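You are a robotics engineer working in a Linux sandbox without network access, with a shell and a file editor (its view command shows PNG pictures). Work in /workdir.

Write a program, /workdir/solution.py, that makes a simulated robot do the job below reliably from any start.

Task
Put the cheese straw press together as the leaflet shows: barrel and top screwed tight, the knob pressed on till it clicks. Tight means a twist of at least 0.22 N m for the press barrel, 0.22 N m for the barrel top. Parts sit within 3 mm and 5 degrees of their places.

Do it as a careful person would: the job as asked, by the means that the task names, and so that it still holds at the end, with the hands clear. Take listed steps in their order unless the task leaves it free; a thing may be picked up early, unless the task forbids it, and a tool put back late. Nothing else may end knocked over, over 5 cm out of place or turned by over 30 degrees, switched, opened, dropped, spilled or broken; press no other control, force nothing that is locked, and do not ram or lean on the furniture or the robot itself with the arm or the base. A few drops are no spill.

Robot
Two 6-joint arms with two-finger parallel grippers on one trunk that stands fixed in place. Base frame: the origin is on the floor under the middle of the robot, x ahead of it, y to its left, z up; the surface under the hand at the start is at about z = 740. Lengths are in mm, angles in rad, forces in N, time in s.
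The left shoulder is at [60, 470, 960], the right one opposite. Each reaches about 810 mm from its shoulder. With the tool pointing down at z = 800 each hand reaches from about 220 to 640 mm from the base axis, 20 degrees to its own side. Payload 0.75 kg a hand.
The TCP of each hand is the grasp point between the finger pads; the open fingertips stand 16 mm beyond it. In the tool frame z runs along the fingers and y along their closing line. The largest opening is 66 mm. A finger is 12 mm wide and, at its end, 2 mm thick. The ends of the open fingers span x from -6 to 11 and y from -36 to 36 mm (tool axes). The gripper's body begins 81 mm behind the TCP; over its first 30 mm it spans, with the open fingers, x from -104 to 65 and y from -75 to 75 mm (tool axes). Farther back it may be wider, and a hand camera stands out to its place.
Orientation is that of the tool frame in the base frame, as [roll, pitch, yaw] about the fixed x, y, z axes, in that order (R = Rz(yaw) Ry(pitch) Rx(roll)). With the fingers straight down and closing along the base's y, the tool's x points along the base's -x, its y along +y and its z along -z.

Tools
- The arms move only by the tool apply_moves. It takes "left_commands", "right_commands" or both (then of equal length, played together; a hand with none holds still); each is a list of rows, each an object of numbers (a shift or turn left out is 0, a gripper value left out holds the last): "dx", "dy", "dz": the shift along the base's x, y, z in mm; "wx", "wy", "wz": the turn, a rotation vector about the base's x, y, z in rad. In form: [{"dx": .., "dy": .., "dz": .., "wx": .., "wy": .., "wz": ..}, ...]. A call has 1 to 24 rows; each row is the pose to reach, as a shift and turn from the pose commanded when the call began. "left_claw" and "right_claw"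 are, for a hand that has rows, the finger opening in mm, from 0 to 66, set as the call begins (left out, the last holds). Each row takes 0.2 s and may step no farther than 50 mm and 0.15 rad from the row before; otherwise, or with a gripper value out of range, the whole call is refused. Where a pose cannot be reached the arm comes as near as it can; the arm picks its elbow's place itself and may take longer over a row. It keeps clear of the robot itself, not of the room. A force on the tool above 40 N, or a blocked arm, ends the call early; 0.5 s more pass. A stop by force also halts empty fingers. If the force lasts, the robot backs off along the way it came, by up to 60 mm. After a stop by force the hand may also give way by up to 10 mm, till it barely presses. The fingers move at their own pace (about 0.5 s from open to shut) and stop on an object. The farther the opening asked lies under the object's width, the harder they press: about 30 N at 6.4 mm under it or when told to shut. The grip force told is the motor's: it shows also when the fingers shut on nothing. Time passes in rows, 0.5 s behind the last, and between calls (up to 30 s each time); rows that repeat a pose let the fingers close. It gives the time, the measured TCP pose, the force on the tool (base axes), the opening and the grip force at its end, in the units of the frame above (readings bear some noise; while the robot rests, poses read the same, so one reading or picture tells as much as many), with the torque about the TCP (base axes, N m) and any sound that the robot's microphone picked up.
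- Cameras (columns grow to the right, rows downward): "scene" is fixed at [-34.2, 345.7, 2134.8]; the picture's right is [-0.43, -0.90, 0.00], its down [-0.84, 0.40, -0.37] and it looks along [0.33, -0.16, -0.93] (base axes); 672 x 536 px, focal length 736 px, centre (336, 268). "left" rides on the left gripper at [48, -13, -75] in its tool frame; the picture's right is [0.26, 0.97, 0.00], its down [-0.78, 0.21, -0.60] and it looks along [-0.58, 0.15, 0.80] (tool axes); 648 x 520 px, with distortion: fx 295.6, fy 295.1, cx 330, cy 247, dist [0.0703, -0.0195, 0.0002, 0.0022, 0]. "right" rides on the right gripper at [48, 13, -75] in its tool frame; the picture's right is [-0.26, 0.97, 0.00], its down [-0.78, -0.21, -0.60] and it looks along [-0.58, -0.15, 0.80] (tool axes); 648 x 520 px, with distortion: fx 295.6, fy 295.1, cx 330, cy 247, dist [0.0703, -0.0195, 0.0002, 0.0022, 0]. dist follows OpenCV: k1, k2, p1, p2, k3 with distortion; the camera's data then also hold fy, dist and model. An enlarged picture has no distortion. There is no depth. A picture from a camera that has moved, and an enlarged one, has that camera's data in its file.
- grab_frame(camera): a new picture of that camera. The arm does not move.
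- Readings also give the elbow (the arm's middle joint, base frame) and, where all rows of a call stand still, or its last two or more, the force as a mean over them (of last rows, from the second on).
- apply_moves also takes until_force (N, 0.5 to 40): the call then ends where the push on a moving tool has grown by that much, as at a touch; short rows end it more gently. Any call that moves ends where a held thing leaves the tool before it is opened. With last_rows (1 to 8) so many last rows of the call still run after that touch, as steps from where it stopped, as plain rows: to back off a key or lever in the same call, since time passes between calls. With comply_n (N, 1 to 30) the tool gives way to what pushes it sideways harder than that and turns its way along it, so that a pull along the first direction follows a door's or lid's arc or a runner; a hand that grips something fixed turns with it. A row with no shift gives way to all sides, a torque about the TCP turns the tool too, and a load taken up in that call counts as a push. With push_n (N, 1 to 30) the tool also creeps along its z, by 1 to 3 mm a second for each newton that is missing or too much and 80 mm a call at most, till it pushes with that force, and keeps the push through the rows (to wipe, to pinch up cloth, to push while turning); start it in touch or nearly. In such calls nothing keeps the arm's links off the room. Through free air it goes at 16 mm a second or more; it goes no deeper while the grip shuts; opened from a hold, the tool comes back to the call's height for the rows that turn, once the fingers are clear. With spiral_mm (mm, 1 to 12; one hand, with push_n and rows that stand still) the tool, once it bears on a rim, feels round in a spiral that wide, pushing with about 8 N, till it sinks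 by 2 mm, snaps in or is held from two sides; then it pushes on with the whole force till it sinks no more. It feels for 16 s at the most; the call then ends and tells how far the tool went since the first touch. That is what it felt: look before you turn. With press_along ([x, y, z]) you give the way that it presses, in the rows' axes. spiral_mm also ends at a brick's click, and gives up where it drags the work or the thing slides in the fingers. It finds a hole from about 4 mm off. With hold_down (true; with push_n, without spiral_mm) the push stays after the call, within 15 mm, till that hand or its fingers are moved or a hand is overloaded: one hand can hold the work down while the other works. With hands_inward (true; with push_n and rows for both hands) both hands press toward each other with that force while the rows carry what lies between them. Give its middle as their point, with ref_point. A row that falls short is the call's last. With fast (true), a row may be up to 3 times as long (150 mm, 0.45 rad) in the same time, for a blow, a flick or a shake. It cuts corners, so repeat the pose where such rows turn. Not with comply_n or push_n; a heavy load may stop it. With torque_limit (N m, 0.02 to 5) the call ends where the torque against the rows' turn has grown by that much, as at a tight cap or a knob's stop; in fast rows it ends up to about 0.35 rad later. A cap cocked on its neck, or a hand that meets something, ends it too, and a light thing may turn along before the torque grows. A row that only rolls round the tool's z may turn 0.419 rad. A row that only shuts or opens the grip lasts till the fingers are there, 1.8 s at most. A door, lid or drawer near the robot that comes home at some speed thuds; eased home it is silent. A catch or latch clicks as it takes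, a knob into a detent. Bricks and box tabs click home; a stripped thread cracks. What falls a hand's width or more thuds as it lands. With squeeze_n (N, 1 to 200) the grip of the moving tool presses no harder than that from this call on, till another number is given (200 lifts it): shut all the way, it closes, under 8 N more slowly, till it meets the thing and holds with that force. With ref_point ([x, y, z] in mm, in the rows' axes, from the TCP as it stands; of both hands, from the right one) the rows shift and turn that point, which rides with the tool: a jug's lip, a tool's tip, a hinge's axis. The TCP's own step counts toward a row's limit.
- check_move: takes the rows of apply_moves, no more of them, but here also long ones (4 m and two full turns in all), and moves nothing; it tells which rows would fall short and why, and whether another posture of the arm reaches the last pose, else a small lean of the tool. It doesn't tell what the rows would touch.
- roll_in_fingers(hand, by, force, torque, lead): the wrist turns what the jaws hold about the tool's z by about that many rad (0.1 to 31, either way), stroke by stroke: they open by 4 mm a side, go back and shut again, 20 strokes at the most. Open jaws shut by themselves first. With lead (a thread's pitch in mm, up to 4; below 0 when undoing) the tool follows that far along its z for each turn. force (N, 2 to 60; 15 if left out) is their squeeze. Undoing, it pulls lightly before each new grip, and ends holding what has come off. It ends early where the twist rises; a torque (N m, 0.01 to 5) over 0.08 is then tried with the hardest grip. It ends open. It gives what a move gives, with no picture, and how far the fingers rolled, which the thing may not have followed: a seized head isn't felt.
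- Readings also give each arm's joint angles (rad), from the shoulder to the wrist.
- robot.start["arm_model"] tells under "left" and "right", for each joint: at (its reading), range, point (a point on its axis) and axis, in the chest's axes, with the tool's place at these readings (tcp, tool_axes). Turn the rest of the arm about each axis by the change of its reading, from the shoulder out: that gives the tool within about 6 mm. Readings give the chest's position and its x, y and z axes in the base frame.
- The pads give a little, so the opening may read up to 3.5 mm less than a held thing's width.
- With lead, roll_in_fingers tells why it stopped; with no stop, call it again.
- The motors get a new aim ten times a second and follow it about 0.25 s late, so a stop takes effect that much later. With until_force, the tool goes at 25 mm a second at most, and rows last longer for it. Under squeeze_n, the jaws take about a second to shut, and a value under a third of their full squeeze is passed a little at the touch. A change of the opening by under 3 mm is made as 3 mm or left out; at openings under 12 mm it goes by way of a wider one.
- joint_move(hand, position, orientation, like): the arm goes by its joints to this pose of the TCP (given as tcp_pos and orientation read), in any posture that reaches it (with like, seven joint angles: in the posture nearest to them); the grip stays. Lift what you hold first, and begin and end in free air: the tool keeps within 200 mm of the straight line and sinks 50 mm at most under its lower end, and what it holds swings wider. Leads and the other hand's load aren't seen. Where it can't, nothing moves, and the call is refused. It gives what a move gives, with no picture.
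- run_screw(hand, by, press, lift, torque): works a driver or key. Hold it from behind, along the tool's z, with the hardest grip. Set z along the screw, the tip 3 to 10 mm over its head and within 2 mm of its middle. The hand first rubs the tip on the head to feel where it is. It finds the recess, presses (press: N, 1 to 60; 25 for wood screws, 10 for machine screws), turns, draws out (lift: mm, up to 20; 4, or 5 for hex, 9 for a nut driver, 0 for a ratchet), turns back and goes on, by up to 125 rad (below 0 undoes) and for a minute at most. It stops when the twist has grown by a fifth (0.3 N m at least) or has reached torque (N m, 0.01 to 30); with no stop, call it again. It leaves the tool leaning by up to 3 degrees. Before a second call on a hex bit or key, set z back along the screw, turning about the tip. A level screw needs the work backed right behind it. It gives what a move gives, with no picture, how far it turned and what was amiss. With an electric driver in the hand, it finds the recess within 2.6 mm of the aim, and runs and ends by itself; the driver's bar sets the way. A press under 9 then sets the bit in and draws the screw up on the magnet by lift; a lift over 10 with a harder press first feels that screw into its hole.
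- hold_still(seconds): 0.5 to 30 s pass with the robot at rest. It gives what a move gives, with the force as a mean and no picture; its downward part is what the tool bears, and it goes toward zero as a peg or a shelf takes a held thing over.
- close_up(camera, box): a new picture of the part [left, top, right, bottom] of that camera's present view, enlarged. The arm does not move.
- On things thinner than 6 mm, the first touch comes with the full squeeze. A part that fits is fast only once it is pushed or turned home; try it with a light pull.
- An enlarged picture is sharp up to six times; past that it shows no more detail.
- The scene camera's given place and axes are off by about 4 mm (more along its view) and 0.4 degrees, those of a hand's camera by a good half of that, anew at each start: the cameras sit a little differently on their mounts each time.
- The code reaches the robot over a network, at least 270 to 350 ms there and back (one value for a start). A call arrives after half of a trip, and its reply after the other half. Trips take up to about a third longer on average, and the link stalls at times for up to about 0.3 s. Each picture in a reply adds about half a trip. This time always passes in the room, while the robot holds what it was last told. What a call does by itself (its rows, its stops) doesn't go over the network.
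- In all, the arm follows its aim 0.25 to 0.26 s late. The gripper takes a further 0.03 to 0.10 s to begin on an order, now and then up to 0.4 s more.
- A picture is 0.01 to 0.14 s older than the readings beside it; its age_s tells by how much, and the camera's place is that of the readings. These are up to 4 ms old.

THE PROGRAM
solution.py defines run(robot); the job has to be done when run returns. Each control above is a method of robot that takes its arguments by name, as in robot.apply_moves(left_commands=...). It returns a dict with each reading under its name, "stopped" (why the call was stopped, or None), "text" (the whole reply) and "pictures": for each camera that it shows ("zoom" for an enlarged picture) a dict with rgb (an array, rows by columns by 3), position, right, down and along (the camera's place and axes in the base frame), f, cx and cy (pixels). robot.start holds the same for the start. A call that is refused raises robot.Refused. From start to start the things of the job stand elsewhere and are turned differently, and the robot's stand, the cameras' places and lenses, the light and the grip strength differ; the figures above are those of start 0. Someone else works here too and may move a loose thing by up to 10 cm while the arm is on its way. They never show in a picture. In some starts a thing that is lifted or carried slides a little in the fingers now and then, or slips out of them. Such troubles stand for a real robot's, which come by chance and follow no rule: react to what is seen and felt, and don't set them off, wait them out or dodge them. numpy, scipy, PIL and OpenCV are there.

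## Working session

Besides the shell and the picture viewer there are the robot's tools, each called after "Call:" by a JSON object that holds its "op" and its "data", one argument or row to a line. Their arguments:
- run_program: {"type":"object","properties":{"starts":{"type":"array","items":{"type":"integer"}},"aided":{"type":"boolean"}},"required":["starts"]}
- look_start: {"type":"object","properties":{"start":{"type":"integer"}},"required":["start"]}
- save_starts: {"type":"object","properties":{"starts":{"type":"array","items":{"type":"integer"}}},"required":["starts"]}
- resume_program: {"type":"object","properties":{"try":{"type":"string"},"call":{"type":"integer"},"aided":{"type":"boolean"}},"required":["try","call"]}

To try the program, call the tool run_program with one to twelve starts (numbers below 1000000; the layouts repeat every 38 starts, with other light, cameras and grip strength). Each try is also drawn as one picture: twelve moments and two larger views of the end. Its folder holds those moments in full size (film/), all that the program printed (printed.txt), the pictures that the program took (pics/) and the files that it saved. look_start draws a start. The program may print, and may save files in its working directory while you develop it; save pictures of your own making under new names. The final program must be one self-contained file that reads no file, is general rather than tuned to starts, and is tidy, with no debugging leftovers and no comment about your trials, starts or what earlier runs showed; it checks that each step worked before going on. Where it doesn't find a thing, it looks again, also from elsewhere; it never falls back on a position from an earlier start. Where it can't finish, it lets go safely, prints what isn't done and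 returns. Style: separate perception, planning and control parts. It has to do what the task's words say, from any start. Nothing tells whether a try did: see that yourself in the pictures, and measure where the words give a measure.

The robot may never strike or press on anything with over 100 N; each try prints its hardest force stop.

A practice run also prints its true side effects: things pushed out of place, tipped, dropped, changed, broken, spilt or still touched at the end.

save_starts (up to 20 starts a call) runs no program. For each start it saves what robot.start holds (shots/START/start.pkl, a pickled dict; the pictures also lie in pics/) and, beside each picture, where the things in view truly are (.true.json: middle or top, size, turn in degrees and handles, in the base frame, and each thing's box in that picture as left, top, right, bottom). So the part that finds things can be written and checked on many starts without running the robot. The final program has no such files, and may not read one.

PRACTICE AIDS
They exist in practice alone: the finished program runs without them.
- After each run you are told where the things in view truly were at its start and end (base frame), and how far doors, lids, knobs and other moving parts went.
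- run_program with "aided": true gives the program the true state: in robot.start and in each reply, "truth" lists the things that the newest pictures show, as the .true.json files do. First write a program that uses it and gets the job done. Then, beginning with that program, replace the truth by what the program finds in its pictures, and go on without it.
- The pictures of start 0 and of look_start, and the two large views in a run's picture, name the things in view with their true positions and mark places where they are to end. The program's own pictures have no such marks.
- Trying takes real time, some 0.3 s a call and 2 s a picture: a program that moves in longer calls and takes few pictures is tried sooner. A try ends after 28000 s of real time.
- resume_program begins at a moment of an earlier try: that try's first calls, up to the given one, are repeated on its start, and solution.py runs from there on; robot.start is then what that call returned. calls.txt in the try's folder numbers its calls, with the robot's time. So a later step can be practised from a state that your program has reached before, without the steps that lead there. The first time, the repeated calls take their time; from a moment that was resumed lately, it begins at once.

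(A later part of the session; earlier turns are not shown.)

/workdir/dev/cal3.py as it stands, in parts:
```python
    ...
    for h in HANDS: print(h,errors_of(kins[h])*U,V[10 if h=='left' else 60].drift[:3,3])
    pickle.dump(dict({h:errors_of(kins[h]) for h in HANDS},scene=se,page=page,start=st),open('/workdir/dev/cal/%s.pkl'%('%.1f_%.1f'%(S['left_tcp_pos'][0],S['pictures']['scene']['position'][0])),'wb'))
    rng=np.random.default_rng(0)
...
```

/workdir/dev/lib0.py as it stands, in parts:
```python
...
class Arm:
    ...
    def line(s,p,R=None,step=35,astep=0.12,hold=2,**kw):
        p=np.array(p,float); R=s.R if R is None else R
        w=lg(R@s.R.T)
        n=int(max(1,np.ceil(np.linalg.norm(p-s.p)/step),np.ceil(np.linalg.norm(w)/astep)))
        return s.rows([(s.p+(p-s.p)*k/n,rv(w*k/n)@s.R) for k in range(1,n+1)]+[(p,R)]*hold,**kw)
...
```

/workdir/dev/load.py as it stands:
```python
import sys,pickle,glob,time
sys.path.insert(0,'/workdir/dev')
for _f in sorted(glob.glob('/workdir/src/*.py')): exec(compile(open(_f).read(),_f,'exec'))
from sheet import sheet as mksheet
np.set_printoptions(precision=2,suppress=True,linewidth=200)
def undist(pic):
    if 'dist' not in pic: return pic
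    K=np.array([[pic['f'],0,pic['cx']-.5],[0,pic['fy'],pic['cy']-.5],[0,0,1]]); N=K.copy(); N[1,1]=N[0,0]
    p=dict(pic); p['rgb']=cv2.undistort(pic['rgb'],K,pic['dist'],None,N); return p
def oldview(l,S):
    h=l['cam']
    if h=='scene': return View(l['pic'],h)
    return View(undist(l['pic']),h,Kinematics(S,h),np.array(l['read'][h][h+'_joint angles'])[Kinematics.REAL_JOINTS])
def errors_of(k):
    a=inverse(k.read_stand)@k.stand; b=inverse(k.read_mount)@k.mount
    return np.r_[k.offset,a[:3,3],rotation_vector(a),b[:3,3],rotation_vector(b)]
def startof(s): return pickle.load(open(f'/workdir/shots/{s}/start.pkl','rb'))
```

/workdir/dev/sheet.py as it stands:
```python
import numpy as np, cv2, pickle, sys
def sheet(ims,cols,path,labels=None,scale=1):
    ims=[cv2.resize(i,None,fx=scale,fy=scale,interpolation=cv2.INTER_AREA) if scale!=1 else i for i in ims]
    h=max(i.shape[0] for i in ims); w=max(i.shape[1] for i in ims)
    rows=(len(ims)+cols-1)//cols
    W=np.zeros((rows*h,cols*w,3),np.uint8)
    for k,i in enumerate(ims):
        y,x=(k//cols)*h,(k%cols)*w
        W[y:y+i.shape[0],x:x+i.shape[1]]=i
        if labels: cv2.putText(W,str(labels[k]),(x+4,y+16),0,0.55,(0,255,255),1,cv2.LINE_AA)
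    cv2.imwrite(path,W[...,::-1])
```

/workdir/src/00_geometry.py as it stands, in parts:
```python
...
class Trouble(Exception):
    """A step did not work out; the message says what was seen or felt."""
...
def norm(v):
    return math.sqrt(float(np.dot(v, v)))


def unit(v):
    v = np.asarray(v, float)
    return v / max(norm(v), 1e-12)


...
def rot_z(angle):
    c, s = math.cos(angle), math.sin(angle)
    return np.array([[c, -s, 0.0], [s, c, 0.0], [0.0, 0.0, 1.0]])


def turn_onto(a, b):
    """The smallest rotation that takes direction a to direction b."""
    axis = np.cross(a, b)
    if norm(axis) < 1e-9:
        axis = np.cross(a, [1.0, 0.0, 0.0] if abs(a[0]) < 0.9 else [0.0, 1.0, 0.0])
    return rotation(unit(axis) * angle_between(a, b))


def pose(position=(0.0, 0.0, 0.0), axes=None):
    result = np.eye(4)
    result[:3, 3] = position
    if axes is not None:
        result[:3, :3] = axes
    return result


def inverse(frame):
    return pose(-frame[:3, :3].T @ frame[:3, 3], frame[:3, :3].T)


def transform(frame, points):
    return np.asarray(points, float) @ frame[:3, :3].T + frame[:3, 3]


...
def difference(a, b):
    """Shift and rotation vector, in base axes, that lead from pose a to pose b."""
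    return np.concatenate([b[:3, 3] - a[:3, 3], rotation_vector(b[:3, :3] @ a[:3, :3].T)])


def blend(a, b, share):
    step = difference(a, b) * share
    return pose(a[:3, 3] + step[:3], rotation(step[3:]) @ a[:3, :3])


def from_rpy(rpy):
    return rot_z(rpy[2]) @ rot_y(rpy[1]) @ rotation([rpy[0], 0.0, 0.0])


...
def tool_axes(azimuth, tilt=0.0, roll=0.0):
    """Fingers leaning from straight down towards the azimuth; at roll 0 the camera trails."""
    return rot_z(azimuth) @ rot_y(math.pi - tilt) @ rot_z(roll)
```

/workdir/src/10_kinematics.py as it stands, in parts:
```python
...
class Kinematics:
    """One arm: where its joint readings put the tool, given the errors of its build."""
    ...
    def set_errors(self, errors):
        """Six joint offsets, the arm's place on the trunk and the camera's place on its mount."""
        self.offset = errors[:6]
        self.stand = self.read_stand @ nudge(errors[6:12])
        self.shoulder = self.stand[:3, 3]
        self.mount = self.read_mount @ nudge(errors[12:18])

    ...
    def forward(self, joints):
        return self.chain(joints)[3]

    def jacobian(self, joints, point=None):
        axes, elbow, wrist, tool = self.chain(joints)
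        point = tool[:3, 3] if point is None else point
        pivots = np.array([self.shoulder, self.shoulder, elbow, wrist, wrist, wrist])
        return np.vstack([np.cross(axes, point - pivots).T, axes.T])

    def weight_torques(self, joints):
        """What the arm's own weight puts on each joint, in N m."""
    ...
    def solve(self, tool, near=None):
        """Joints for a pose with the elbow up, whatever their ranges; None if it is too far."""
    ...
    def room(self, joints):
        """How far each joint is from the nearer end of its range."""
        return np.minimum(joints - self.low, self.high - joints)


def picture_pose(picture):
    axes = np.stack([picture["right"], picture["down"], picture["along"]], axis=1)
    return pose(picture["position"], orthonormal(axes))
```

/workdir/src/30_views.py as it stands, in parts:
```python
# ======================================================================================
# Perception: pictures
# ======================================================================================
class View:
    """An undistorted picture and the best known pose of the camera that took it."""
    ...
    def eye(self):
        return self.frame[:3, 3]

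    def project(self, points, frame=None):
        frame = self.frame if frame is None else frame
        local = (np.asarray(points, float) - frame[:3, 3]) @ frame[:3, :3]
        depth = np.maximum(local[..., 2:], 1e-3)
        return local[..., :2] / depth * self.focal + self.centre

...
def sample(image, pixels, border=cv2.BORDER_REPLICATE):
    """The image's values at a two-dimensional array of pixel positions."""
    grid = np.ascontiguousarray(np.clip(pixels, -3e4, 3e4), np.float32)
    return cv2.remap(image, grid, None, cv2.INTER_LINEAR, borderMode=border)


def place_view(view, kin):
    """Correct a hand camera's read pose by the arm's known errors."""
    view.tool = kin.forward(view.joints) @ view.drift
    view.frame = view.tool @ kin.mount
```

View /workdir/runs/009_start0/film.png

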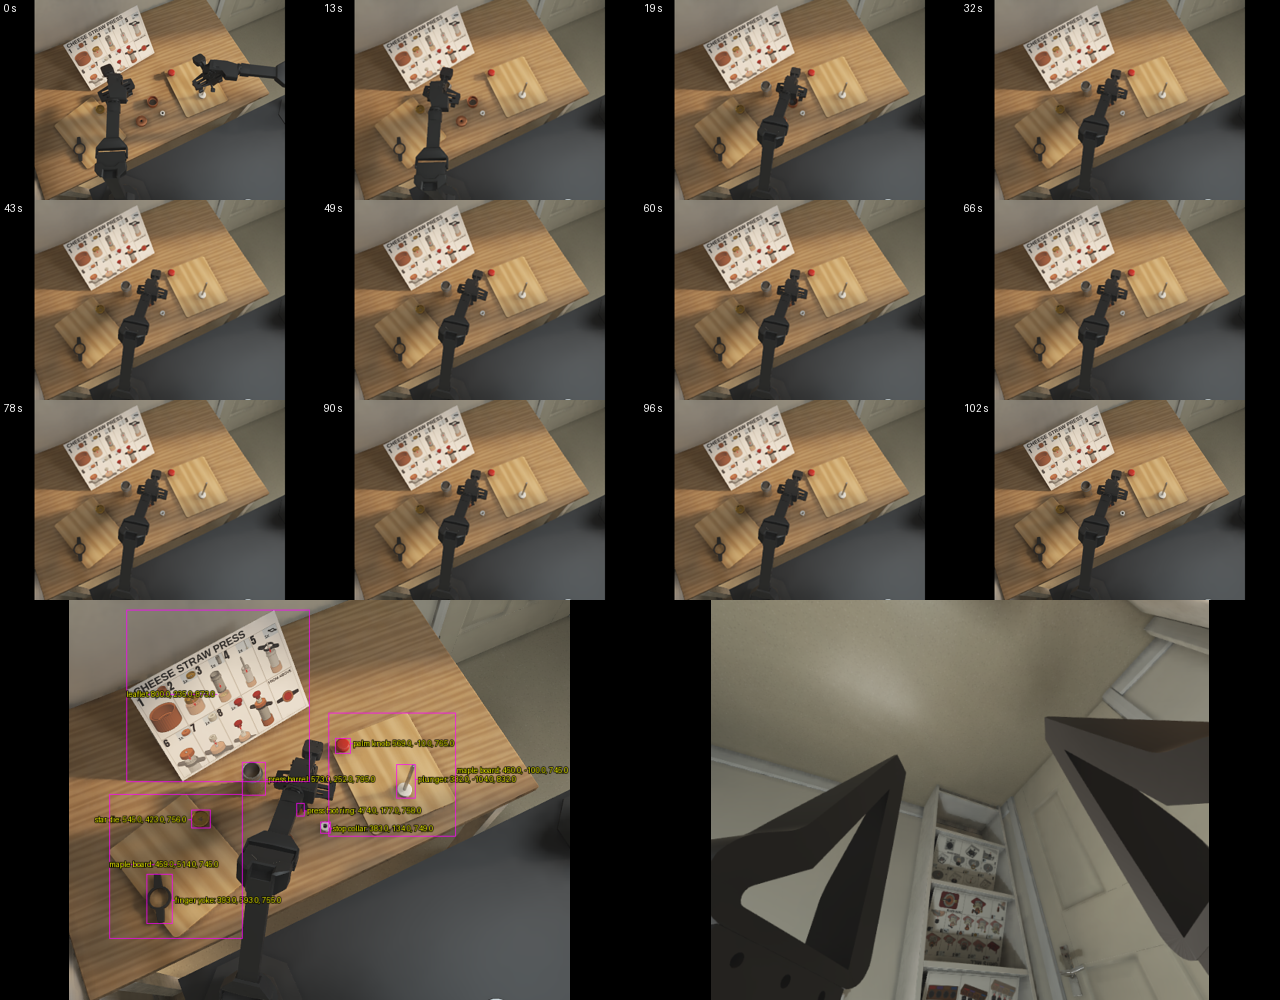

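```bash
cd /workdir; cat > src/60_control.py <<'E'
# ======================================================================================
# Control: the arms
# ======================================================================================

ROW_KEYS = ("dx", "dy", "dz", "wx", "wy", "wz")
STIFFNESS = np.array([43.0, 265.0, 227.0, 10.4, 37.0, 10.4])
FAST, BRISK, SLOW, CREEP = (40.0, 0.125), (22.0, 0.08), (8.0, 0.04), (2.0, 0.012)


class Arm:
    """One arm's readings and its aim, which has to lead the soft joints by their sag and friction."""

    def __init__(self, rig, hand):
        self.rig, self.hand = rig, hand
        self.nominal = Kinematics(rig.robot.start, hand)
        self.kin = Kinematics(rig.robot.start, hand)
        self.held = None
        self.friction_trim = np.zeros(6)
        self.read(rig.robot.start)
        self.lose_aim()

    def read(self, reply):
        rough = np.array(reply[self.hand + "_joint angles"])[Kinematics.REAL_JOINTS]
        read = pose(reply[self.hand + "_tcp_pos"], from_rpy(reply[self.hand + "_orientation"]))
        weight = np.array([0.01] * 3 + [1.0] * 3)
        self.joints = rough + np.linalg.lstsq(
            np.vstack([self.nominal.jacobian(rough) * weight[:, None], np.eye(6)]),
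            np.concatenate([difference(self.nominal.forward(rough), read) * weight, np.zeros(6)]), rcond=None)[0]
        self.force = np.array(reply.get(self.hand + "_mean force", reply[self.hand + "_ft_force"]))
        self.torque = np.array(reply[self.hand + "_torque"])
        self.opening = reply[self.hand + "_opening"]
        self.grip = reply[self.hand + "_finger_force"]

    @property
    def tool(self):
        return self.kin.forward(self.joints)

    def lose_aim(self):
        """After a stop the aim is known only as far as the readings tell."""
        self.aim = self.joints + self.lead(self.joints, np.zeros(6))
        self.doubt = np.array([0.008, 0.015, 0.01, 0.008, 0.008, 0.01]) ** 2

    def lead(self, joints, direction):
        """How far the aim has to lie ahead of joints that move in this direction."""
        load = self.kin.weight_torques(joints)
        sag = np.array([0.0, -0.005 - 0.0026 * load[1], -0.0055, -0.012 * load[3], 0.0015 - 0.011 * load[4], 0.0])
        friction = np.array([0.0025, 0.006 + 0.002 * abs(load[1]), 0.0075, 0.0028, 0.0036, 0.0028])
        return sag + (friction + self.friction_trim) * direction

    def strain(self, joints, force, point=None):
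        """The further lead with which the tool pushes with a force (N) at a point."""
        return self.kin.jacobian(joints, point)[:3].T @ np.asarray(force, float) / 1000.0 / STIFFNESS

    def send(self, aims, claw=None, **options):
        """Play aims as rows, with more rows where a step is too long; tells why it stopped, if it did."""
        poses = [self.nominal.forward(self.aim)]
        steps = [self.aim]
        for aim in aims:
            step = difference(poses[-1], self.nominal.forward(aim))
            count = int(max(norm(step[:3]) / 47.0, norm(step[3:]) / 0.145)) + 1
            steps += list(np.linspace(steps[-1], aim, count + 1)[1:])
            poses += [self.nominal.forward(q) for q in steps[-count:]]
        if claw is not None:
            options[self.hand + "_claw"] = float(np.clip(claw, 0.0, 66.0))
        for first in range(0, len(steps) - 1, 24):
            rows = [dict(zip(ROW_KEYS, map(float, difference(poses[first], p)))) for p in poses[first + 1:first + 25]]
            reply = self.rig.call("apply_moves", **{self.hand + "_commands": rows}, **options)
            if reply["stopped"]:
                self.lose_aim()
                return reply["stopped"]
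            self.aim = steps[first + len(rows)]
        return None

    def pace_path(self, path, pace):
        """Joints along a path, one for each row, gathering and losing speed gently."""
        poses = [self.nominal.forward(q) for q in path]
        steps = [difference(a, b) for a, b in zip(poses, poses[1:])]
        cost = [max(norm(s[:3]) / pace[0], norm(s[3:]) / pace[1], np.abs(b - a).max() / (1.5 * pace[1]), 1e-6)
                for s, a, b in zip(steps, path, path[1:])]
        along = np.concatenate([[0.0], np.cumsum(cost)])
        for count in itertools.count(1):
            speeds = np.minimum(1.0, np.minimum(0.5 * np.arange(1, count + 1), 0.3 * np.arange(count, 0, -1)))
            if speeds.sum() >= along[-1]:
                marks = np.cumsum(speeds) * along[-1] / speeds.sum()
                return np.array([np.interp(marks, along, column) for column in np.array(path).T]).T

    def follow(self, path, pace=FAST, claw=None, rest=2, free=True, push=None, **options):
        """Take the joints along a path from where they are; in free air, learn from where they end."""
        begin = self.joints
        rows = self.pace_path([begin] + list(path), pace)
        direction, turning_point, aims = np.zeros(6), begin.copy(), []
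        for joints in rows:
            moved = joints - turning_point
            fresh = np.abs(moved) > 0.0015
            direction[fresh] = np.sign(moved[fresh])
            turning_point[fresh] = joints[fresh]
            aims.append(joints + self.lead(joints, direction) + (0.0 if push is None else self.strain(joints, push)))
        stopped = self.send(aims + aims[-1:] * rest, claw, **options)
        if stopped is None and free and rest > 0:
            self.learn(rows[-1] - self.joints, direction, np.abs(rows[-1] - begin))
        return stopped

    def learn(self, shortfall, direction, travel):
        """Book what the joints fell short by on the aim, and a little of it on their friction."""
        self.doubt += (0.0005 + 0.003 * np.minimum(travel.max() / 0.3, 1.0)) ** 2
        sliding = (travel > 0.012) & (self.doubt < 0.006 ** 2)
        gain = self.doubt / (self.doubt + np.where(travel > 0.012, 0.0022, 0.008) ** 2)
        self.aim = self.aim - gain * shortfall
        self.doubt *= 1.0 - gain
        self.friction_trim = np.clip(self.friction_trim + 0.12 * sliding * direction * shortfall, -0.002, 0.004)

    def straight(self, goal, begin=None):
        """Joints along the straight way to a pose."""
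        joints = self.joints if begin is None else begin
        first = self.kin.forward(joints)
        step = difference(first, goal)
        count = int(max(norm(step[:3]) / 10.0, norm(step[3:]) / 0.06)) + 1
        path = []
        for k in range(count):
            joints = self.kin.solve(blend(first, goal, (k + 1) / count), joints)
            if joints is None or self.kin.room(joints).min() < 0.0:
                raise Trouble("the %s hand cannot go straight on from here" % self.hand)
            path.append(joints)
        return path

    def glide(self, goal, pace=BRISK, **options):
        return self.follow(self.straight(goal), pace, **options)

    def set_claw(self, opening, **options):
        rows = 2 + int(abs(self.opening - opening) / 25.0)
        return self.send([self.joints + self.lead(self.joints, np.zeros(6))] * rows, opening, **options)


class Rig:
    """The link to the robot: its arms, its cameras and its microphone."""

    def __init__(self, robot):
        self.robot = robot
        self.arms = {hand: Arm(self, hand) for hand in HANDS}
        self.scene_error = np.eye(4)
        self.reply = robot.start

    def call(self, tool, **arguments):
        self.reply = getattr(self.robot, tool)(**arguments)
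        for arm in self.arms.values():
            arm.read(self.reply)
        return self.reply

    def camera_frame(self, camera):
        if camera == "scene":
            return picture_pose(self.robot.start["pictures"]["scene"]) @ self.scene_error
        return self.arms[camera].tool @ self.arms[camera].kin.mount

    def look(self, camera, points=None, margin=0.0):
        """A picture, enlarged to take in just these points and a margin (mm) round them."""
        lens = self.robot.start["pictures"][camera]
        if points is None:
            picture = undistorted(self.robot.grab_frame(camera=camera)["pictures"][camera])
        else:
            box = zoom_box(lens, transform(inverse(self.camera_frame(camera)), np.atleast_2d(points)), margin)
            picture = self.robot.close_up(camera=camera, box=box)["pictures"]["zoom"]
        if camera == "scene":
            view = View(picture, camera)
            view.frame = view.read_frame @ self.scene_error
        else:
            arm = self.arms[camera]
            view = View(picture, camera, arm.nominal, arm.joints)
            place_view(view, arm.kin)
        return view


E
cat >> src/30_views.py <<'E'
def lens_of(picture):
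    matrix = np.array([[picture["f"], 0.0, picture["cx"] - 0.5],
                       [0.0, picture.get("fy", picture["f"]), picture["cy"] - 0.5], [0.0, 0.0, 1.0]])
    return matrix, np.asarray(picture.get("dist", np.zeros(5)), float)


def undistorted(picture):
    matrix, distortion = lens_of(picture)
    square = matrix.copy()
    square[1, 1] = square[0, 0]
    return dict(picture, rgb=cv2.undistort(np.asarray(picture["rgb"], np.uint8), matrix, distortion, None, square))


def zoom_box(picture, points, margin):
    """The part of a camera's view that holds points given in the camera's frame."""
    size = np.array(np.shape(picture["rgb"])[1::-1], float)
    depth = np.maximum(points[:, 2:], 20.0)
    flat = np.clip(np.vstack([points[:, :2] - margin, points[:, :2] + margin]) / np.vstack([depth, depth]), -1.3, 1.3)
    pixels = cv2.projectPoints(np.c_[flat, np.ones(len(flat))], np.zeros(3), np.zeros(3), *lens_of(picture))[0][:, 0]
    low, high = np.clip(pixels.min(axis=0), 0, size), np.clip(pixels.max(axis=0), 0, size)
    span = size * np.clip(np.max((high - low) / size), 1 / 6, 1.0)
    corner = np.clip((low + high - span) / 2, 0, size - span)
    return [int(round(v)) for v in (*corner, *(corner + span))]


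E
sed -i 's/weight = np.array(\[0.01\] \* 3 + \[1.0\] \* 3)/weight = np.array([0.01] * 3 + [1.0] * 3)/' src/60_control.py
cat > dev/exp.py <<'E'
"""Experiment base: src + cached calibration + logging."""
import sys; sys.path.insert(0,'/workdir/dev')
from load import *
import os
np.set_printoptions(precision=2,suppress=True,linewidth=220)
def key(S): return '%.1f_%.1f'%(S['left_tcp_pos'][0],S['pictures']['scene']['position'][0])
PARK=np.array([-0.9,-0.5,1.9,0,1.6,0])
SHOTS=[]
def setup(robot):
    rig=Rig(robot); c=pickle.load(open('/workdir/dev/cal/%s.pkl'%key(robot.start),'rb'))
    for h in HANDS: rig.arms[h].kin.set_errors(c[h])
    rig.scene_error=c['scene']; rig.st=c['start']
    rig.truth={t['name'].split()[-1]:t for t in robot.start.get('truth',[])}
    return rig,rig.arms['left'],rig.arms['right']
def lift(a,z=1080,pace=FAST): T=a.tool; return a.glide(pose([T[0,3],T[1,3],z],T[:3,:3]),pace)
def go(a,q,pace=FAST,**k):
    if np.shape(q)==(4,4): q=a.kin.solve(q,a.joints)
    assert a.kin.room(q).min()>0,q
    return a.follow(list(np.linspace(a.joints,q,12)[1:]),pace,**k)
def shot(rig,tag,cam,pts=None,margin=0):
    v=rig.look(cam,pts,margin); SHOTS.append(dict(tag=tag,view=dict(v.__dict__),tools={h:a.tool for h,a in rig.arms.items()},open={h:a.opening for h,a in rig.arms.items()}))
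    pickle.dump(SHOTS,open('shots.pkl','wb')); return v
def loadshots(p):
    out=[]
    for s in pickle.load(open(p,'rb')):
        v=View.__new__(View); v.__dict__.update(s['view']); v.tag=s['tag']; v.tools=s['tools']; v.open=s['open']; out.append(v)
    return out
def rep(a,t,goal=None): print('%-14s'%t,'t %.0f'%a.rig.reply['time'],'tcp',a.tool[:3,3],'' if goal is None else difference(goal,a.tool)*[1,1,1,57,57,57],'lag',((a.aim-a.joints)*1e3).round(0),'F',a.force.round(1),'M',a.torque,'open',a.opening,a.grip,a.rig.reply.get('stopped') or '',[l for l in a.rig.reply['text'].split('\n') if not l.startswith(('left_','right_','time','chest','left joints','right joints'))] or '')
def cam_pose(a,eye,target,spin=0.,pix=(0.0,-0.25)):
    """tool pose that puts the camera at eye with target at normalised pixel pix; spin 0: picture-down = world up (fingers down)"""
    z=unit(np.asarray(target,float)-eye); y=unit(UP-z*z[2]); x=np.cross(y,z)
    Rr=np.stack([x,y,z],1)@rot_z(spin)@turn_onto(unit([pix[0],pix[1],1]),UP)
    return pose(eye,Rr)@inverse(a.kin.mount)
E
cat > solution.py <<'E'
import sys; sys.path.insert(0,'/workdir/dev')
from exp import *
def run(robot):
    rig,L,R=setup(robot)
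    lift(R); go(R,PARK); lift(L)
    tr=rig.truth
    if rig.st==0:
        # table friction of the ring
        P=np.array([461,154,0.]); ax=tool_axes(-0.67)
        for z in (950,830): T=pose(P+[0,0,z],ax); (go if z>900 else Arm.glide)(L,T); rep(L,'above',T)
        T=pose(P+[0,0,800],ax); L.glide(T,SLOW); rep(L,'above',T); shot(rig,'ring','left',P+[0,0,760],50)
        T=pose(P+[0,0,768],ax); L.glide(T,SLOW); rep(L,'down',T); shot(rig,'ring','left',P+[0,0,760],50)
        L.set_claw(0); rep(L,'grip')
        for f in (5,15,25,32):
            q=L.joints.copy(); base=q+L.lead(q,np.array([0,1,1,0,0,0]))+L.strain(q,[0,0,-f]); L.send([base]*4); rep(L,'push %d'%f)
            for a in (0.02,0.04,0.06,0.08,0.12,0.16,0.1,0.06,0.0): L.send([base+np.eye(6)[5]*a]*3); rep(L,'  twist %.2f'%a)
        L.set_claw(66); lift(L,900)
    else:
        # gripper portraits: right camera looks at the left gripper
        C=np.array([400,120,1060.]); eye=np.array([400,-230,1080.])
        T=cam_pose(R,eye,C); print(R.kin.solve(T)); go(R,T)
        for roll in (-2.3,-np.pi/2,-np.pi/4,0,np.pi/4,np.pi/2,np.pi):
            T=pose(C-[0,0,90],tool_axes(-np.pi/2,0,roll)); q=L.kin.solve(T)
            if L.kin.room(q).min()<0: continue
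            go(L,q); rep(L,'roll',T); shot(rig,'roll %.2f'%roll,'right',C+[0,0,20],150)
            if abs(roll)<.1 or abs(roll-np.pi/2)<.1:
                for o in (66,30,0):
                    L.set_claw(o); shot(rig,'fingers %.2f %d'%(roll,o),'right',L.tool[:3,3]+[0,0,35],60)
                    if abs(roll)<.1: shot(rig,'own %d'%o,'left')
                L.set_claw(66)
        shot(rig,'own','right'); shot(rig,'scene','scene')
E
```

```text
(no output)
```

Call:
{"op": "run_program", "data": {
  "starts": [0,18],
  "aided": true
}}

```text
start 0: the program ran to its end; ended at 83 s after 52 calls; force stops 3, the hardest at 44 N; side effects: none; picture: runs/010_start0/film.png
truly, at the start (base frame, mm): press foot ring middle [461.0, 154.0, 758.0], turned -87.0 degrees; star die middle [545.0, 423.0, 756.0], turned -83.0 degrees; plunger middle [382.0, -104.0, 832.0], turned -62.0 degrees; finger yoke middle [393.0, 593.0, 755.0], turned 165.0 degrees; stop collar middle [383.0, 134.0, 749.0], turned -165.0 degrees; press barrel middle [573.0, 252.0, 795.0], turned -56.0 degrees; barrel top middle [392.0, 252.0, 748.0], turned 139.0 degrees; palm knob middle [569.0, -10.0, 765.0], turned -165.0 degrees; maple board middle [450.0, -100.0, 745.0], turned -92.0 degrees; maple board middle [459.0, 514.0, 745.0], turned -74.0 degrees; leaflet middle [800.0, 235.0, 873.0], turned -81.0 degrees
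truly, at the end (base frame, mm): press foot ring middle [453.0, 163.0, 758.0], turned -90.0 degrees; star die middle [545.0, 423.0, 756.0], turned -83.0 degrees; plunger middle [382.0, -104.0, 832.0], turned -62.0 degrees; finger yoke middle [393.0, 593.0, 755.0], turned 165.0 degrees; stop collar middle [383.0, 134.0, 749.0], turned -165.0 degrees; press barrel middle [573.0, 252.0, 795.0], turned -56.0 degrees; barrel top middle [392.0, 252.0, 748.0], turned 139.0 degrees; palm knob middle [569.0, -10.0, 765.0], turned -165.0 degrees; maple board middle [450.0, -100.0, 745.0], turned -92.0 degrees; leaflet middle [800.0, 235.0, 873.0], turned -81.0 degrees; maple board middle [459.0, 514.0, 745.0], turned -74.0 degrees
  0.19  0.22] open 57.2 26.8  
  twist 0.06   t 64 tcp [452.55 159.96 756.45]  lag [  2.  33.  13.   0.  15. -20.] F [ 8.9 -5.1 18.8] M [-0.49  0.23  0.22] open 57.2 27.1  
  twist 0.00   t 65 tcp [452.31 160.28 756.44]  lag [  2.  32.  13.  -1.  13. -22.] F [ 5.6 -3.4 17.9] M [-0.55  0.04  0.18] open 57.2 26.4  
push 32        t 67 tcp [452.31 160.33 756.14]  lag [ 3. 62. 25.  1. 14. -0.] F [10.1 -5.9 35.2] M [-0.31  0.3  -0.07] open 57.2 27.1  
  twist 0.02   t 68 tcp [451.97 160.47 756.35]  lag [ 3. 63. 24. -0. 14. 15.] F [ 6.3 -3.6 32.8] M [-0.38 -0.17 -0.23] open 57.2 27.3  
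  twist 0.04   t 70 tcp [451.58 160.71 756.34]  lag [ 3. 63. 24. -0. 11. 18.] F [ 6.2 -3.5 32.8] M [-0.42 -0.05 -0.24] open 57.2 27.6  
  twist 0.06   t 71 tcp [451.21 161.02 756.16]  lag [ 3. 62. 23. -0. 10. 14.] F [ 6.  -3.3 34. ] M [-0.45  0.23 -0.26] open 57.2 27.4  
  twist 0.08   t 73 tcp [450.22 161.37 756.3 ]  lag [ 3. 64. 21. -2.  7.  9.] F [ 4.4 -0.8 37.6] M [-0.71  0.14 -0.22] open 57.2 27.4  
  twist 0.12   t 74 tcp [449.63 161.73 756.13]  lag [ 2. 63. 22. -2.  3. 12.] F [ 2.7 -0.5 37.5] M [-1.    0.35 -0.18] open 57.2 27.0  
  twist 0.16   t 75 tcp [449.17 161.99 756.87]  lag [  0. -25.  -6.   0.   2.   0.] F [0.5 0.1 3.6] M [-0.05  0.13 -0.06] open 57.2 27.1 stopped in row 2 (left hand): the force on the tool passed its limit at 44 N (the readings are from after the stop); the commanded pose is now the measured one ['stops so far: 1, the hardest at 44 N', 'stopped in row 2 (left hand): the force on the tool passed its limit at 44 N (the readings are from after the stop); the commanded pose is now the measured one']
  twist 0.10   t 77 tcp [449.16 161.91 756.2 ]  lag [  3.  64.  20.  -3.   3. -13.] F [ 1.7  0.2 33.4] M [-0.49  0.15  0.08] open 57.2 27.2  ['stops so far: 1, the hardest at 44 N']
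  twist 0.06   t 78 tcp [449.16 161.95 756.67]  lag [  0. -25.  -6.   0.   2.   0.] F [ 0.8  0.8 38.4] M [ 0.14 -0.08  0.02] open 57.2 27.0 stopped in row 3 (left hand): the force on the tool passed its limit at 40 N (the readings are from after the stop); the commanded pose is now the measured one ['stops so far: 2, the hardest at 44 N', 'stopped in row 3 (left hand): the force on the tool passed its limit at 40 N (the readings are from after the stop); the commanded pose is now the measured one']
  twist 0.00   t 80 tcp [449.27 162.11 756.21]  lag [  3.  64.  20.  -2.   3. -36.] F [ 0.8 -0.4 35.8] M [-0.14 -0.24  0.42] open 57.2 27.5  ['stops so far: 2, the hardest at 44 N']

start 18: the program ran to its end; ended at 65 s after 39 calls; force stops 0; side effects: none; picture: runs/010_start18/film.png
truly, at the start (base frame, mm): press foot ring middle [441.0, 119.0, 758.0], turned -63.0 degrees; star die middle [464.0, 335.0, 756.0], turned 0.0 degrees; plunger middle [607.0, -55.0, 832.0], turned -32.0 degrees; finger yoke middle [412.0, 488.0, 755.0], turned 13.0 degrees; stop collar middle [569.0, 78.0, 749.0], turned -10.0 degrees; press barrel middle [598.0, 227.0, 795.0], turned -42.0 degrees; barrel top middle [349.0, 72.0, 748.0], turned -19.0 degrees; palm knob middle [518.0, -238.0, 765.0], turned -122.0 degrees; maple board middle [451.0, -139.0, 745.0], turned -96.0 degrees; maple board middle [421.0, 428.0, 745.0], turned -90.0 degrees; leaflet middle [770.0, 162.0, 873.0], turned -84.0 degrees
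truly, at the end (base frame, mm): press foot ring middle [441.0, 119.0, 758.0], turned -63.0 degrees; star die middle [464.0, 335.0, 756.0], turned 0.0 degrees; plunger middle [607.0, -55.0, 832.0], turned -32.0 degrees; finger yoke middle [412.0, 488.0, 755.0], turned 13.0 degrees; stop collar middle [569.0, 78.0, 749.0], turned -10.0 degrees; press barrel middle [598.0, 227.0, 795.0], turned -42.0 degrees; barrel top middle [349.0, 72.0, 748.0], turned -19.0 degrees; palm knob middle [518.0, -238.0, 765.0], turned -122.0 degrees; maple board middle [451.0, -139.0, 745.0], turned -96.0 degrees; maple board middle [421.0, 428.0, 745.0], turned -90.0 degrees; leaflet middle [770.0, 162.0, 873.0], turned -84.0 degrees
[ 0.41  0.07  1.75  1.22  1.08 -1.95]
roll           t 19 tcp [400.96 120.51 969.61] [ 0.96  0.51 -0.39  0.28  0.06  0.05] lag [ 3. -4. -8. -3. -3.  3.] F [-4.3  4.7 -1.4] M [ 0.    0.07 -0.04] open 66.0 0.1  
roll           t 23 tcp [400.17 118.93 974.02] [ 0.17 -1.07  4.02 -0.67 -0.19  0.15] lag [  1. -39.   4.  -2.  -2.  -3.] F [ 2.7 -2.8  0.2] M [ 0.01 -0.04  0.06] open 66.0 0.1  
roll           t 26 tcp [399.06 119.97 967.69] [-0.94 -0.03 -2.31  0.17  0.71  0.23] lag [ 1. -8.  4. -8. -4. -3.] F [-2.2  2.4 -0.4] M [-0.13 -0.08  0.03] open 66.0 0.1  
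roll           t 30 tcp [399.86 119.74 972.02] [-0.14 -0.26  2.02 -0.12  0.16 -0.16] lag [  1. -44.   6.  -5.  -8.  -2.] F [ 3.5 -3.7 -0.2] M [-0.07 -0.03  0.01] open 66.0 0.1  
roll           t 42 tcp [400.21 119.79 974.07] [ 0.21 -0.21  4.07  0.02  0.04  0.06] lag [  3. -24.   4.  -3.  -5.  -3.] F [ 2.9 -2.6  2.1] M [0.08 0.16 0.04] open 66.0 0.0  
roll           t 45 tcp [399.94 119.74 970.07] [-0.06 -0.26  0.07 -0.04 -0.05  0.12] lag [ -0. -23.   4.   0.  -4.  -3.] F [ 1.8 -1.7  1.5] M [-0.02  0.04  0.02] open 66.0 0.1  
roll           t 64 tcp [399.38 120.89 965.89] [-0.62  0.89 -4.11  0.3  -0.07 -0.07] lag [ -1. -24.  -8.   6.   4.   3.] F [-0.5  0.8 -0.6] M [0.   0.01 0.  ] open 65.5 0.1
```

```bash
cd /workdir/dev; head -26 ../runs/010_start0/printed.txt | cut -c1-220; cat > t.py <<'E'
from exp import *
V=loadshots('/workdir/runs/010_start18/shots.pkl')
V=[v for v in V if v.tag!='scene']
print([(v.tag,v.rgb.shape) for v in V])
mksheet([v.rgb for v in V][:16],4,'/workdir/pics/a.png',[v.tag for v in V],0.75)
E
python t.py
```

```text
above          t 12 tcp [460.9  154.08 949.63] [-0.1   0.08 -0.37  0.01  0.08 -0.03] lag [  3.  -4. -13.   3.  -2.  -3.] F [-5.   3.8 -0.7] M [0.1  0.09 0.03] open 66.0 0.0  
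above          t 15 tcp [460.28 154.19 828.9 ] [-0.72  0.19 -1.1   0.19  0.26 -0.21] lag [ 2. -4.  2. -0. -3.  3.] F [ 0.3 -0.3  1.5] M [0.06 0.1  0.  ] open 66.0 0.1  
above          t 18 tcp [460.92 153.92 801.07] [-0.08 -0.08  1.07  0.16  0.24 -0.05] lag [-0. -5.  5. -0. -8.  4.] F [ 0.8 -0.6  1.6] M [0.06 0.11 0.02] open 66.0 0.0  
down           t 20 tcp [460.48 154.08 767.99] [-0.52  0.08 -0.01 -0.1  -0.11  0.13] lag [-0. -3. -0. -0. -1. -2.] F [ 0.2 -0.6  1.5] M [0.04 0.12 0.01] open 66.0 0.1  
grip           t 22 tcp [460.48 154.39 767.81]  lag [ -0. -26.  -6.   2.   1.   0.] F [ 0.2 -0.3 -0.4] M [ 0.04  0.07 -0.01] open 58.2 30.7  
push 5         t 24 tcp [460.39 154.49 767.52]  lag [0. 5. 8. 0. 2. 0.] F [ 3.2 -1.9  8.4] M [ 0.04  0.12 -0.05] open 58.2 29.9  
  twist 0.02   t 26 tcp [460.37 154.5  767.52]  lag [ 1.  5.  7. -0.  2. 16.] F [ 4.  -1.9 11.9] M [ 0.06  0.1  -0.21] open 58.2 30.0  
  twist 0.04   t 27 tcp [460.2  154.57 767.42]  lag [ 0.  6.  5.  0.  4. 12.] F [ 3.5 -1.8 11.2] M [ 0.08  0.07 -0.17] open 58.2 30.3  
  twist 0.06   t 28 tcp [460.11 154.67 767.21]  lag [ 0.  6.  5.  0.  5. 14.] F [ 3.4 -2.4 11.2] M [ 0.09  0.09 -0.2 ] open 58.2 29.9  
  twist 0.08   t 30 tcp [459.99 154.75 766.93]  lag [ 0.  7.  3. -0.  7. 12.] F [ 3.4 -2.4 11.5] M [ 0.06  0.06 -0.19] open 58.2 30.0  
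  twist 0.12   t 31 tcp [459.31 155.4  766.6 ]  lag [ 1.  6.  3. -0.  3.  6.] F [-0.2  0.4  7.2] M [-0.09 -0.14 -0.1 ] open 58.2 29.6  
  twist 0.16   t 32 tcp [459.21 155.53 766.52]  lag [ 1.  6.  3.  0.  2. 15.] F [ 1.  -0.8  9.9] M [ 0.05  0.03 -0.2 ] open 58.2 29.2  
  twist 0.10   t 34 tcp [459.34 155.33 766.5 ]  lag [  1.   6.   2.  -1.   5. -15.] F [ 3.5 -2.5 11.8] M [0.11 0.12 0.11] open 58.2 30.5  
  twist 0.06   t 35 tcp [459.26 155.31 766.43]  lag [  1.   6.   1.  -1.   5. -16.] F [ 1.9 -1.4 12.4] M [0.14 0.15 0.12] open 58.2 30.0  
  twist 0.00   t 37 tcp [459.07 155.42 766.42]  lag [  1.   7.   0.  -1.   5. -18.] F [ 1.7 -1.2 12.2] M [0.08 0.   0.11] open 58.2 30.5  
push 15        t 38 tcp [459.08 155.49 766.3 ]  lag [ 1. 26. 17.  1.  4.  0.] F [ 5.  -2.7 20.3] M [ 0.02  0.26 -0.02] open 58.2 30.1  
  twist 0.02   t 40 tcp [458.94 155.52 766.34]  lag [ 1. 26. 15.  1.  5. 15.] F [ 1.6 -0.3 19.6] M [-0.15  0.02 -0.21] open 58.2 29.8  
  twist 0.04   t 41 tcp [458.77 155.72 766.23]  lag [ 1. 26. 15.  1.  5. 18.] F [ 2.3 -1.3 20.8] M [-0.1   0.07 -0.22] open 58.2 30.2  
  twist 0.06   t 43 tcp [458.38 155.98 766.24]  lag [ 1. 27. 15.  2.  3. 18.] F [ 1.7 -0.  20.8] M [-0.17  0.06 -0.24] open 58.2 29.8  
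  twist 0.08   t 44 tcp [458.11 156.08 766.22]  lag [ 1. 27. 14.  1.  3. 18.] F [ 1.9 -0.4 20.9] M [-0.13  0.06 -0.25] open 58.2 29.6  
  twist 0.12   t 45 tcp [457.81 156.13 766.42]  lag [ 1. 27. 15.  1. -0. 16.] F [ 1.7 -0.1 20.9] M [-0.11  0.31 -0.26] open 58.2 30.0  
  twist 0.16   t 47 tcp [457.38 156.44 766.43]  lag [ 0. 29. 10.  2.  3. 22.] F [ 3.1 -1.5 22.5] M [-0.01  0.25 -0.3 ] open 58.2 30.2  
  twist 0.10   t 48 tcp [457.41 156.4  766.41]  lag [  0.  30.  10.   2.   4. -27.] F [-1.   0.8 19.6] M [-0.09 -0.07  0.24] open 58.2 29.9  
  twist 0.06   t 50 tcp [457.43 156.32 766.43]  lag [  0.  29.  11.   2.   3. -26.] F [-1.6  1.6 18.2] M [-0.16 -0.14  0.22] open 58.2 29.9  
  twist 0.00   t 51 tcp [456.95 156.74 766.24]  lag [  0.  28.  11.   2.  -0. -18.] F [-2.   1.4 19.1] M [ 0.01 -0.1   0.14] open 58.2 29.7  
push 25        t 53 tcp [456.93 156.8  766.16]  lag [ 2. 46. 26.  2.  6. -1.] F [ 7.3 -4.9 29.3] M [-0.18  0.14 -0.08] open 58.2 30.4  
[('roll -2.30', (520, 648, 3)), ('roll -1.57', (520, 648, 3)), ('roll -0.79', (520, 648, 3)), ('roll 0.00', (520, 648, 3)), ('fingers 0.00 66', (520, 648, 3)), ('own 66', (520, 648, 3)), ('fingers 0.00 30', (520, 648, 3)), ('own 30', (520, 648, 3)), ('fingers 0.00 0', (520, 648, 3)), ('own 0', (520, 648, 3)), ('roll 0.79', (520, 648, 3)), ('roll 1.57', (520, 648, 3)), ('fingers 1.57 66', (520, 648, 3)), ('fingers 1.57 30', (520, 648, 3)), ('fingers 1.57 0', (520, 648, 3)), ('roll 3.14', (520, 648, 3)), ('own', (520, 648, 3))]
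```

View /workdir/pics/a.png

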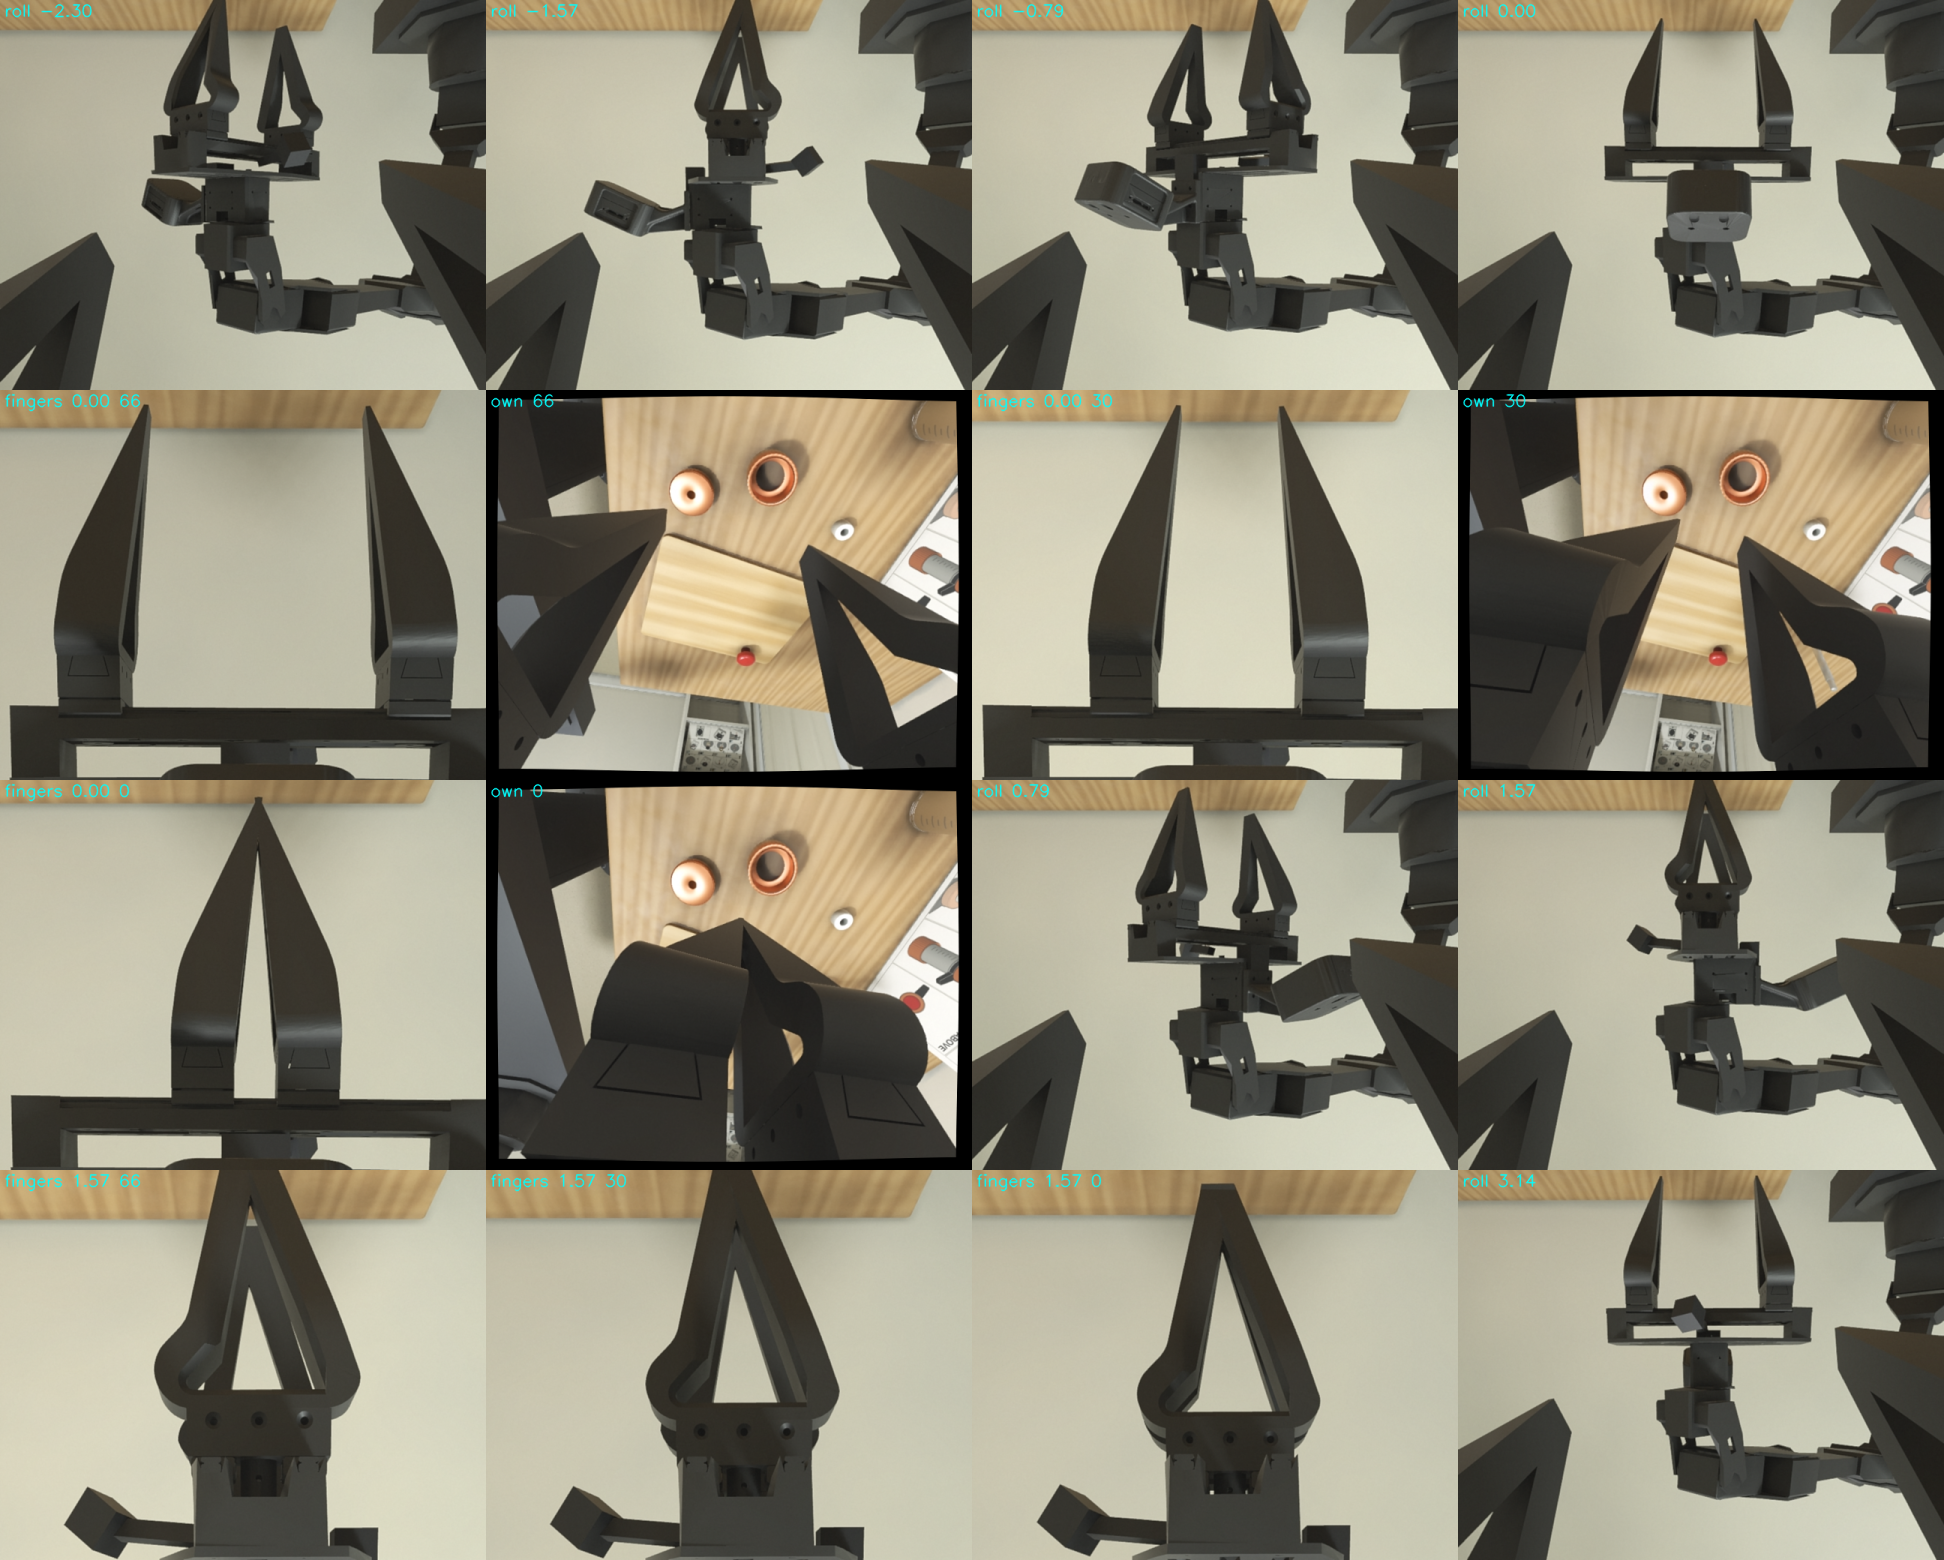

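```bash
cd /workdir/dev; cat >> exp.py <<'E'
def ortho(v,O,ex,ey,xr,yr,res,step=10,gamma=1.0,lab=2):
    X,Y=np.meshgrid(np.arange(xr[0],xr[1],1/res),np.arange(yr[1],yr[0],-1/res))
    im=sample(v.rgb,v.project(O+X[...,None]*ex+Y[...,None]*ey),cv2.BORDER_CONSTANT)
    im=(255*(im/255.)**gamma).astype(np.uint8); g=im.copy()
    for x in range(int(np.ceil(xr[0]/step))*step,int(xr[1])+1,step):
        u=int(round((x-xr[0])*res)); cv2.line(g,(u,0),(u,9999),(0,255,255) if x%(5*step) else (255,0,255),1)
    for y in range(int(np.ceil(yr[0]/step))*step,int(yr[1])+1,step):
        u=int(round((yr[1]-y)*res)); cv2.line(g,(0,u),(9999,u),(0,255,255) if y%(5*step) else (255,0,255),1)
    im=cv2.addWeighted(im,.7,g,.3,0)
    for x in range(int(np.ceil(xr[0]/step/lab))*step*lab,int(xr[1])+1,step*lab): cv2.putText(im,str(x),(int((x-xr[0])*res)-8,12),0,.35,(255,0,0))
    for y in range(int(np.ceil(yr[0]/step/lab))*step*lab,int(yr[1])+1,step*lab): cv2.putText(im,str(y),(0,int((yr[1]-y)*res)+4),0,.35,(255,0,0))
    return im
E
cat > t.py <<'E'
from exp import *
V={v.tag:v for v in loadshots('/workdir/runs/010_start18/shots.pkl')}
ims=[]
def o(tag,ax,off,xr,yr,res,**k):
    v=V[tag]; T=v.tools['left']; ims.append(ortho(v,transform(T,off),T[:3,ax],T[:3,2],xr,yr,res,gamma=.55,**k))
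o('roll -1.57',0,[0,0,0],(-120,90),(-240,25),3)
o('roll 0.00',1,[0,0,0],(-105,105),(-240,25),3)
o('roll 0.00',1,[-85,0,0],(-105,105),(-240,25),3)
o('fingers 1.57 0',0,[0,0,0],(-45,70),(-110,25),5.4,step=5)
o('fingers 0.00 30',1,[0,0,0],(-58,58),(-110,25),5.4,step=5)
o('roll 3.14',1,[48,0,0],(-105,105),(-220,25),3)
mksheet(ims,3,'/workdir/pics/a.png')
print(startof(18)['arm_model']['left'].keys(), Kinematics(startof(18),'left').read_mount)
E
python t.py
```

```text
dict_keys(['at', 'range', 'point', 'axis', 'slides', 'tcp', 'tool_axes']) [[  0.25  -0.78  -0.58  48.44]
 [  0.97   0.2    0.15 -12.93]
 [ -0.    -0.6    0.8  -74.54]
 [  0.     0.     0.     1.  ]]
```

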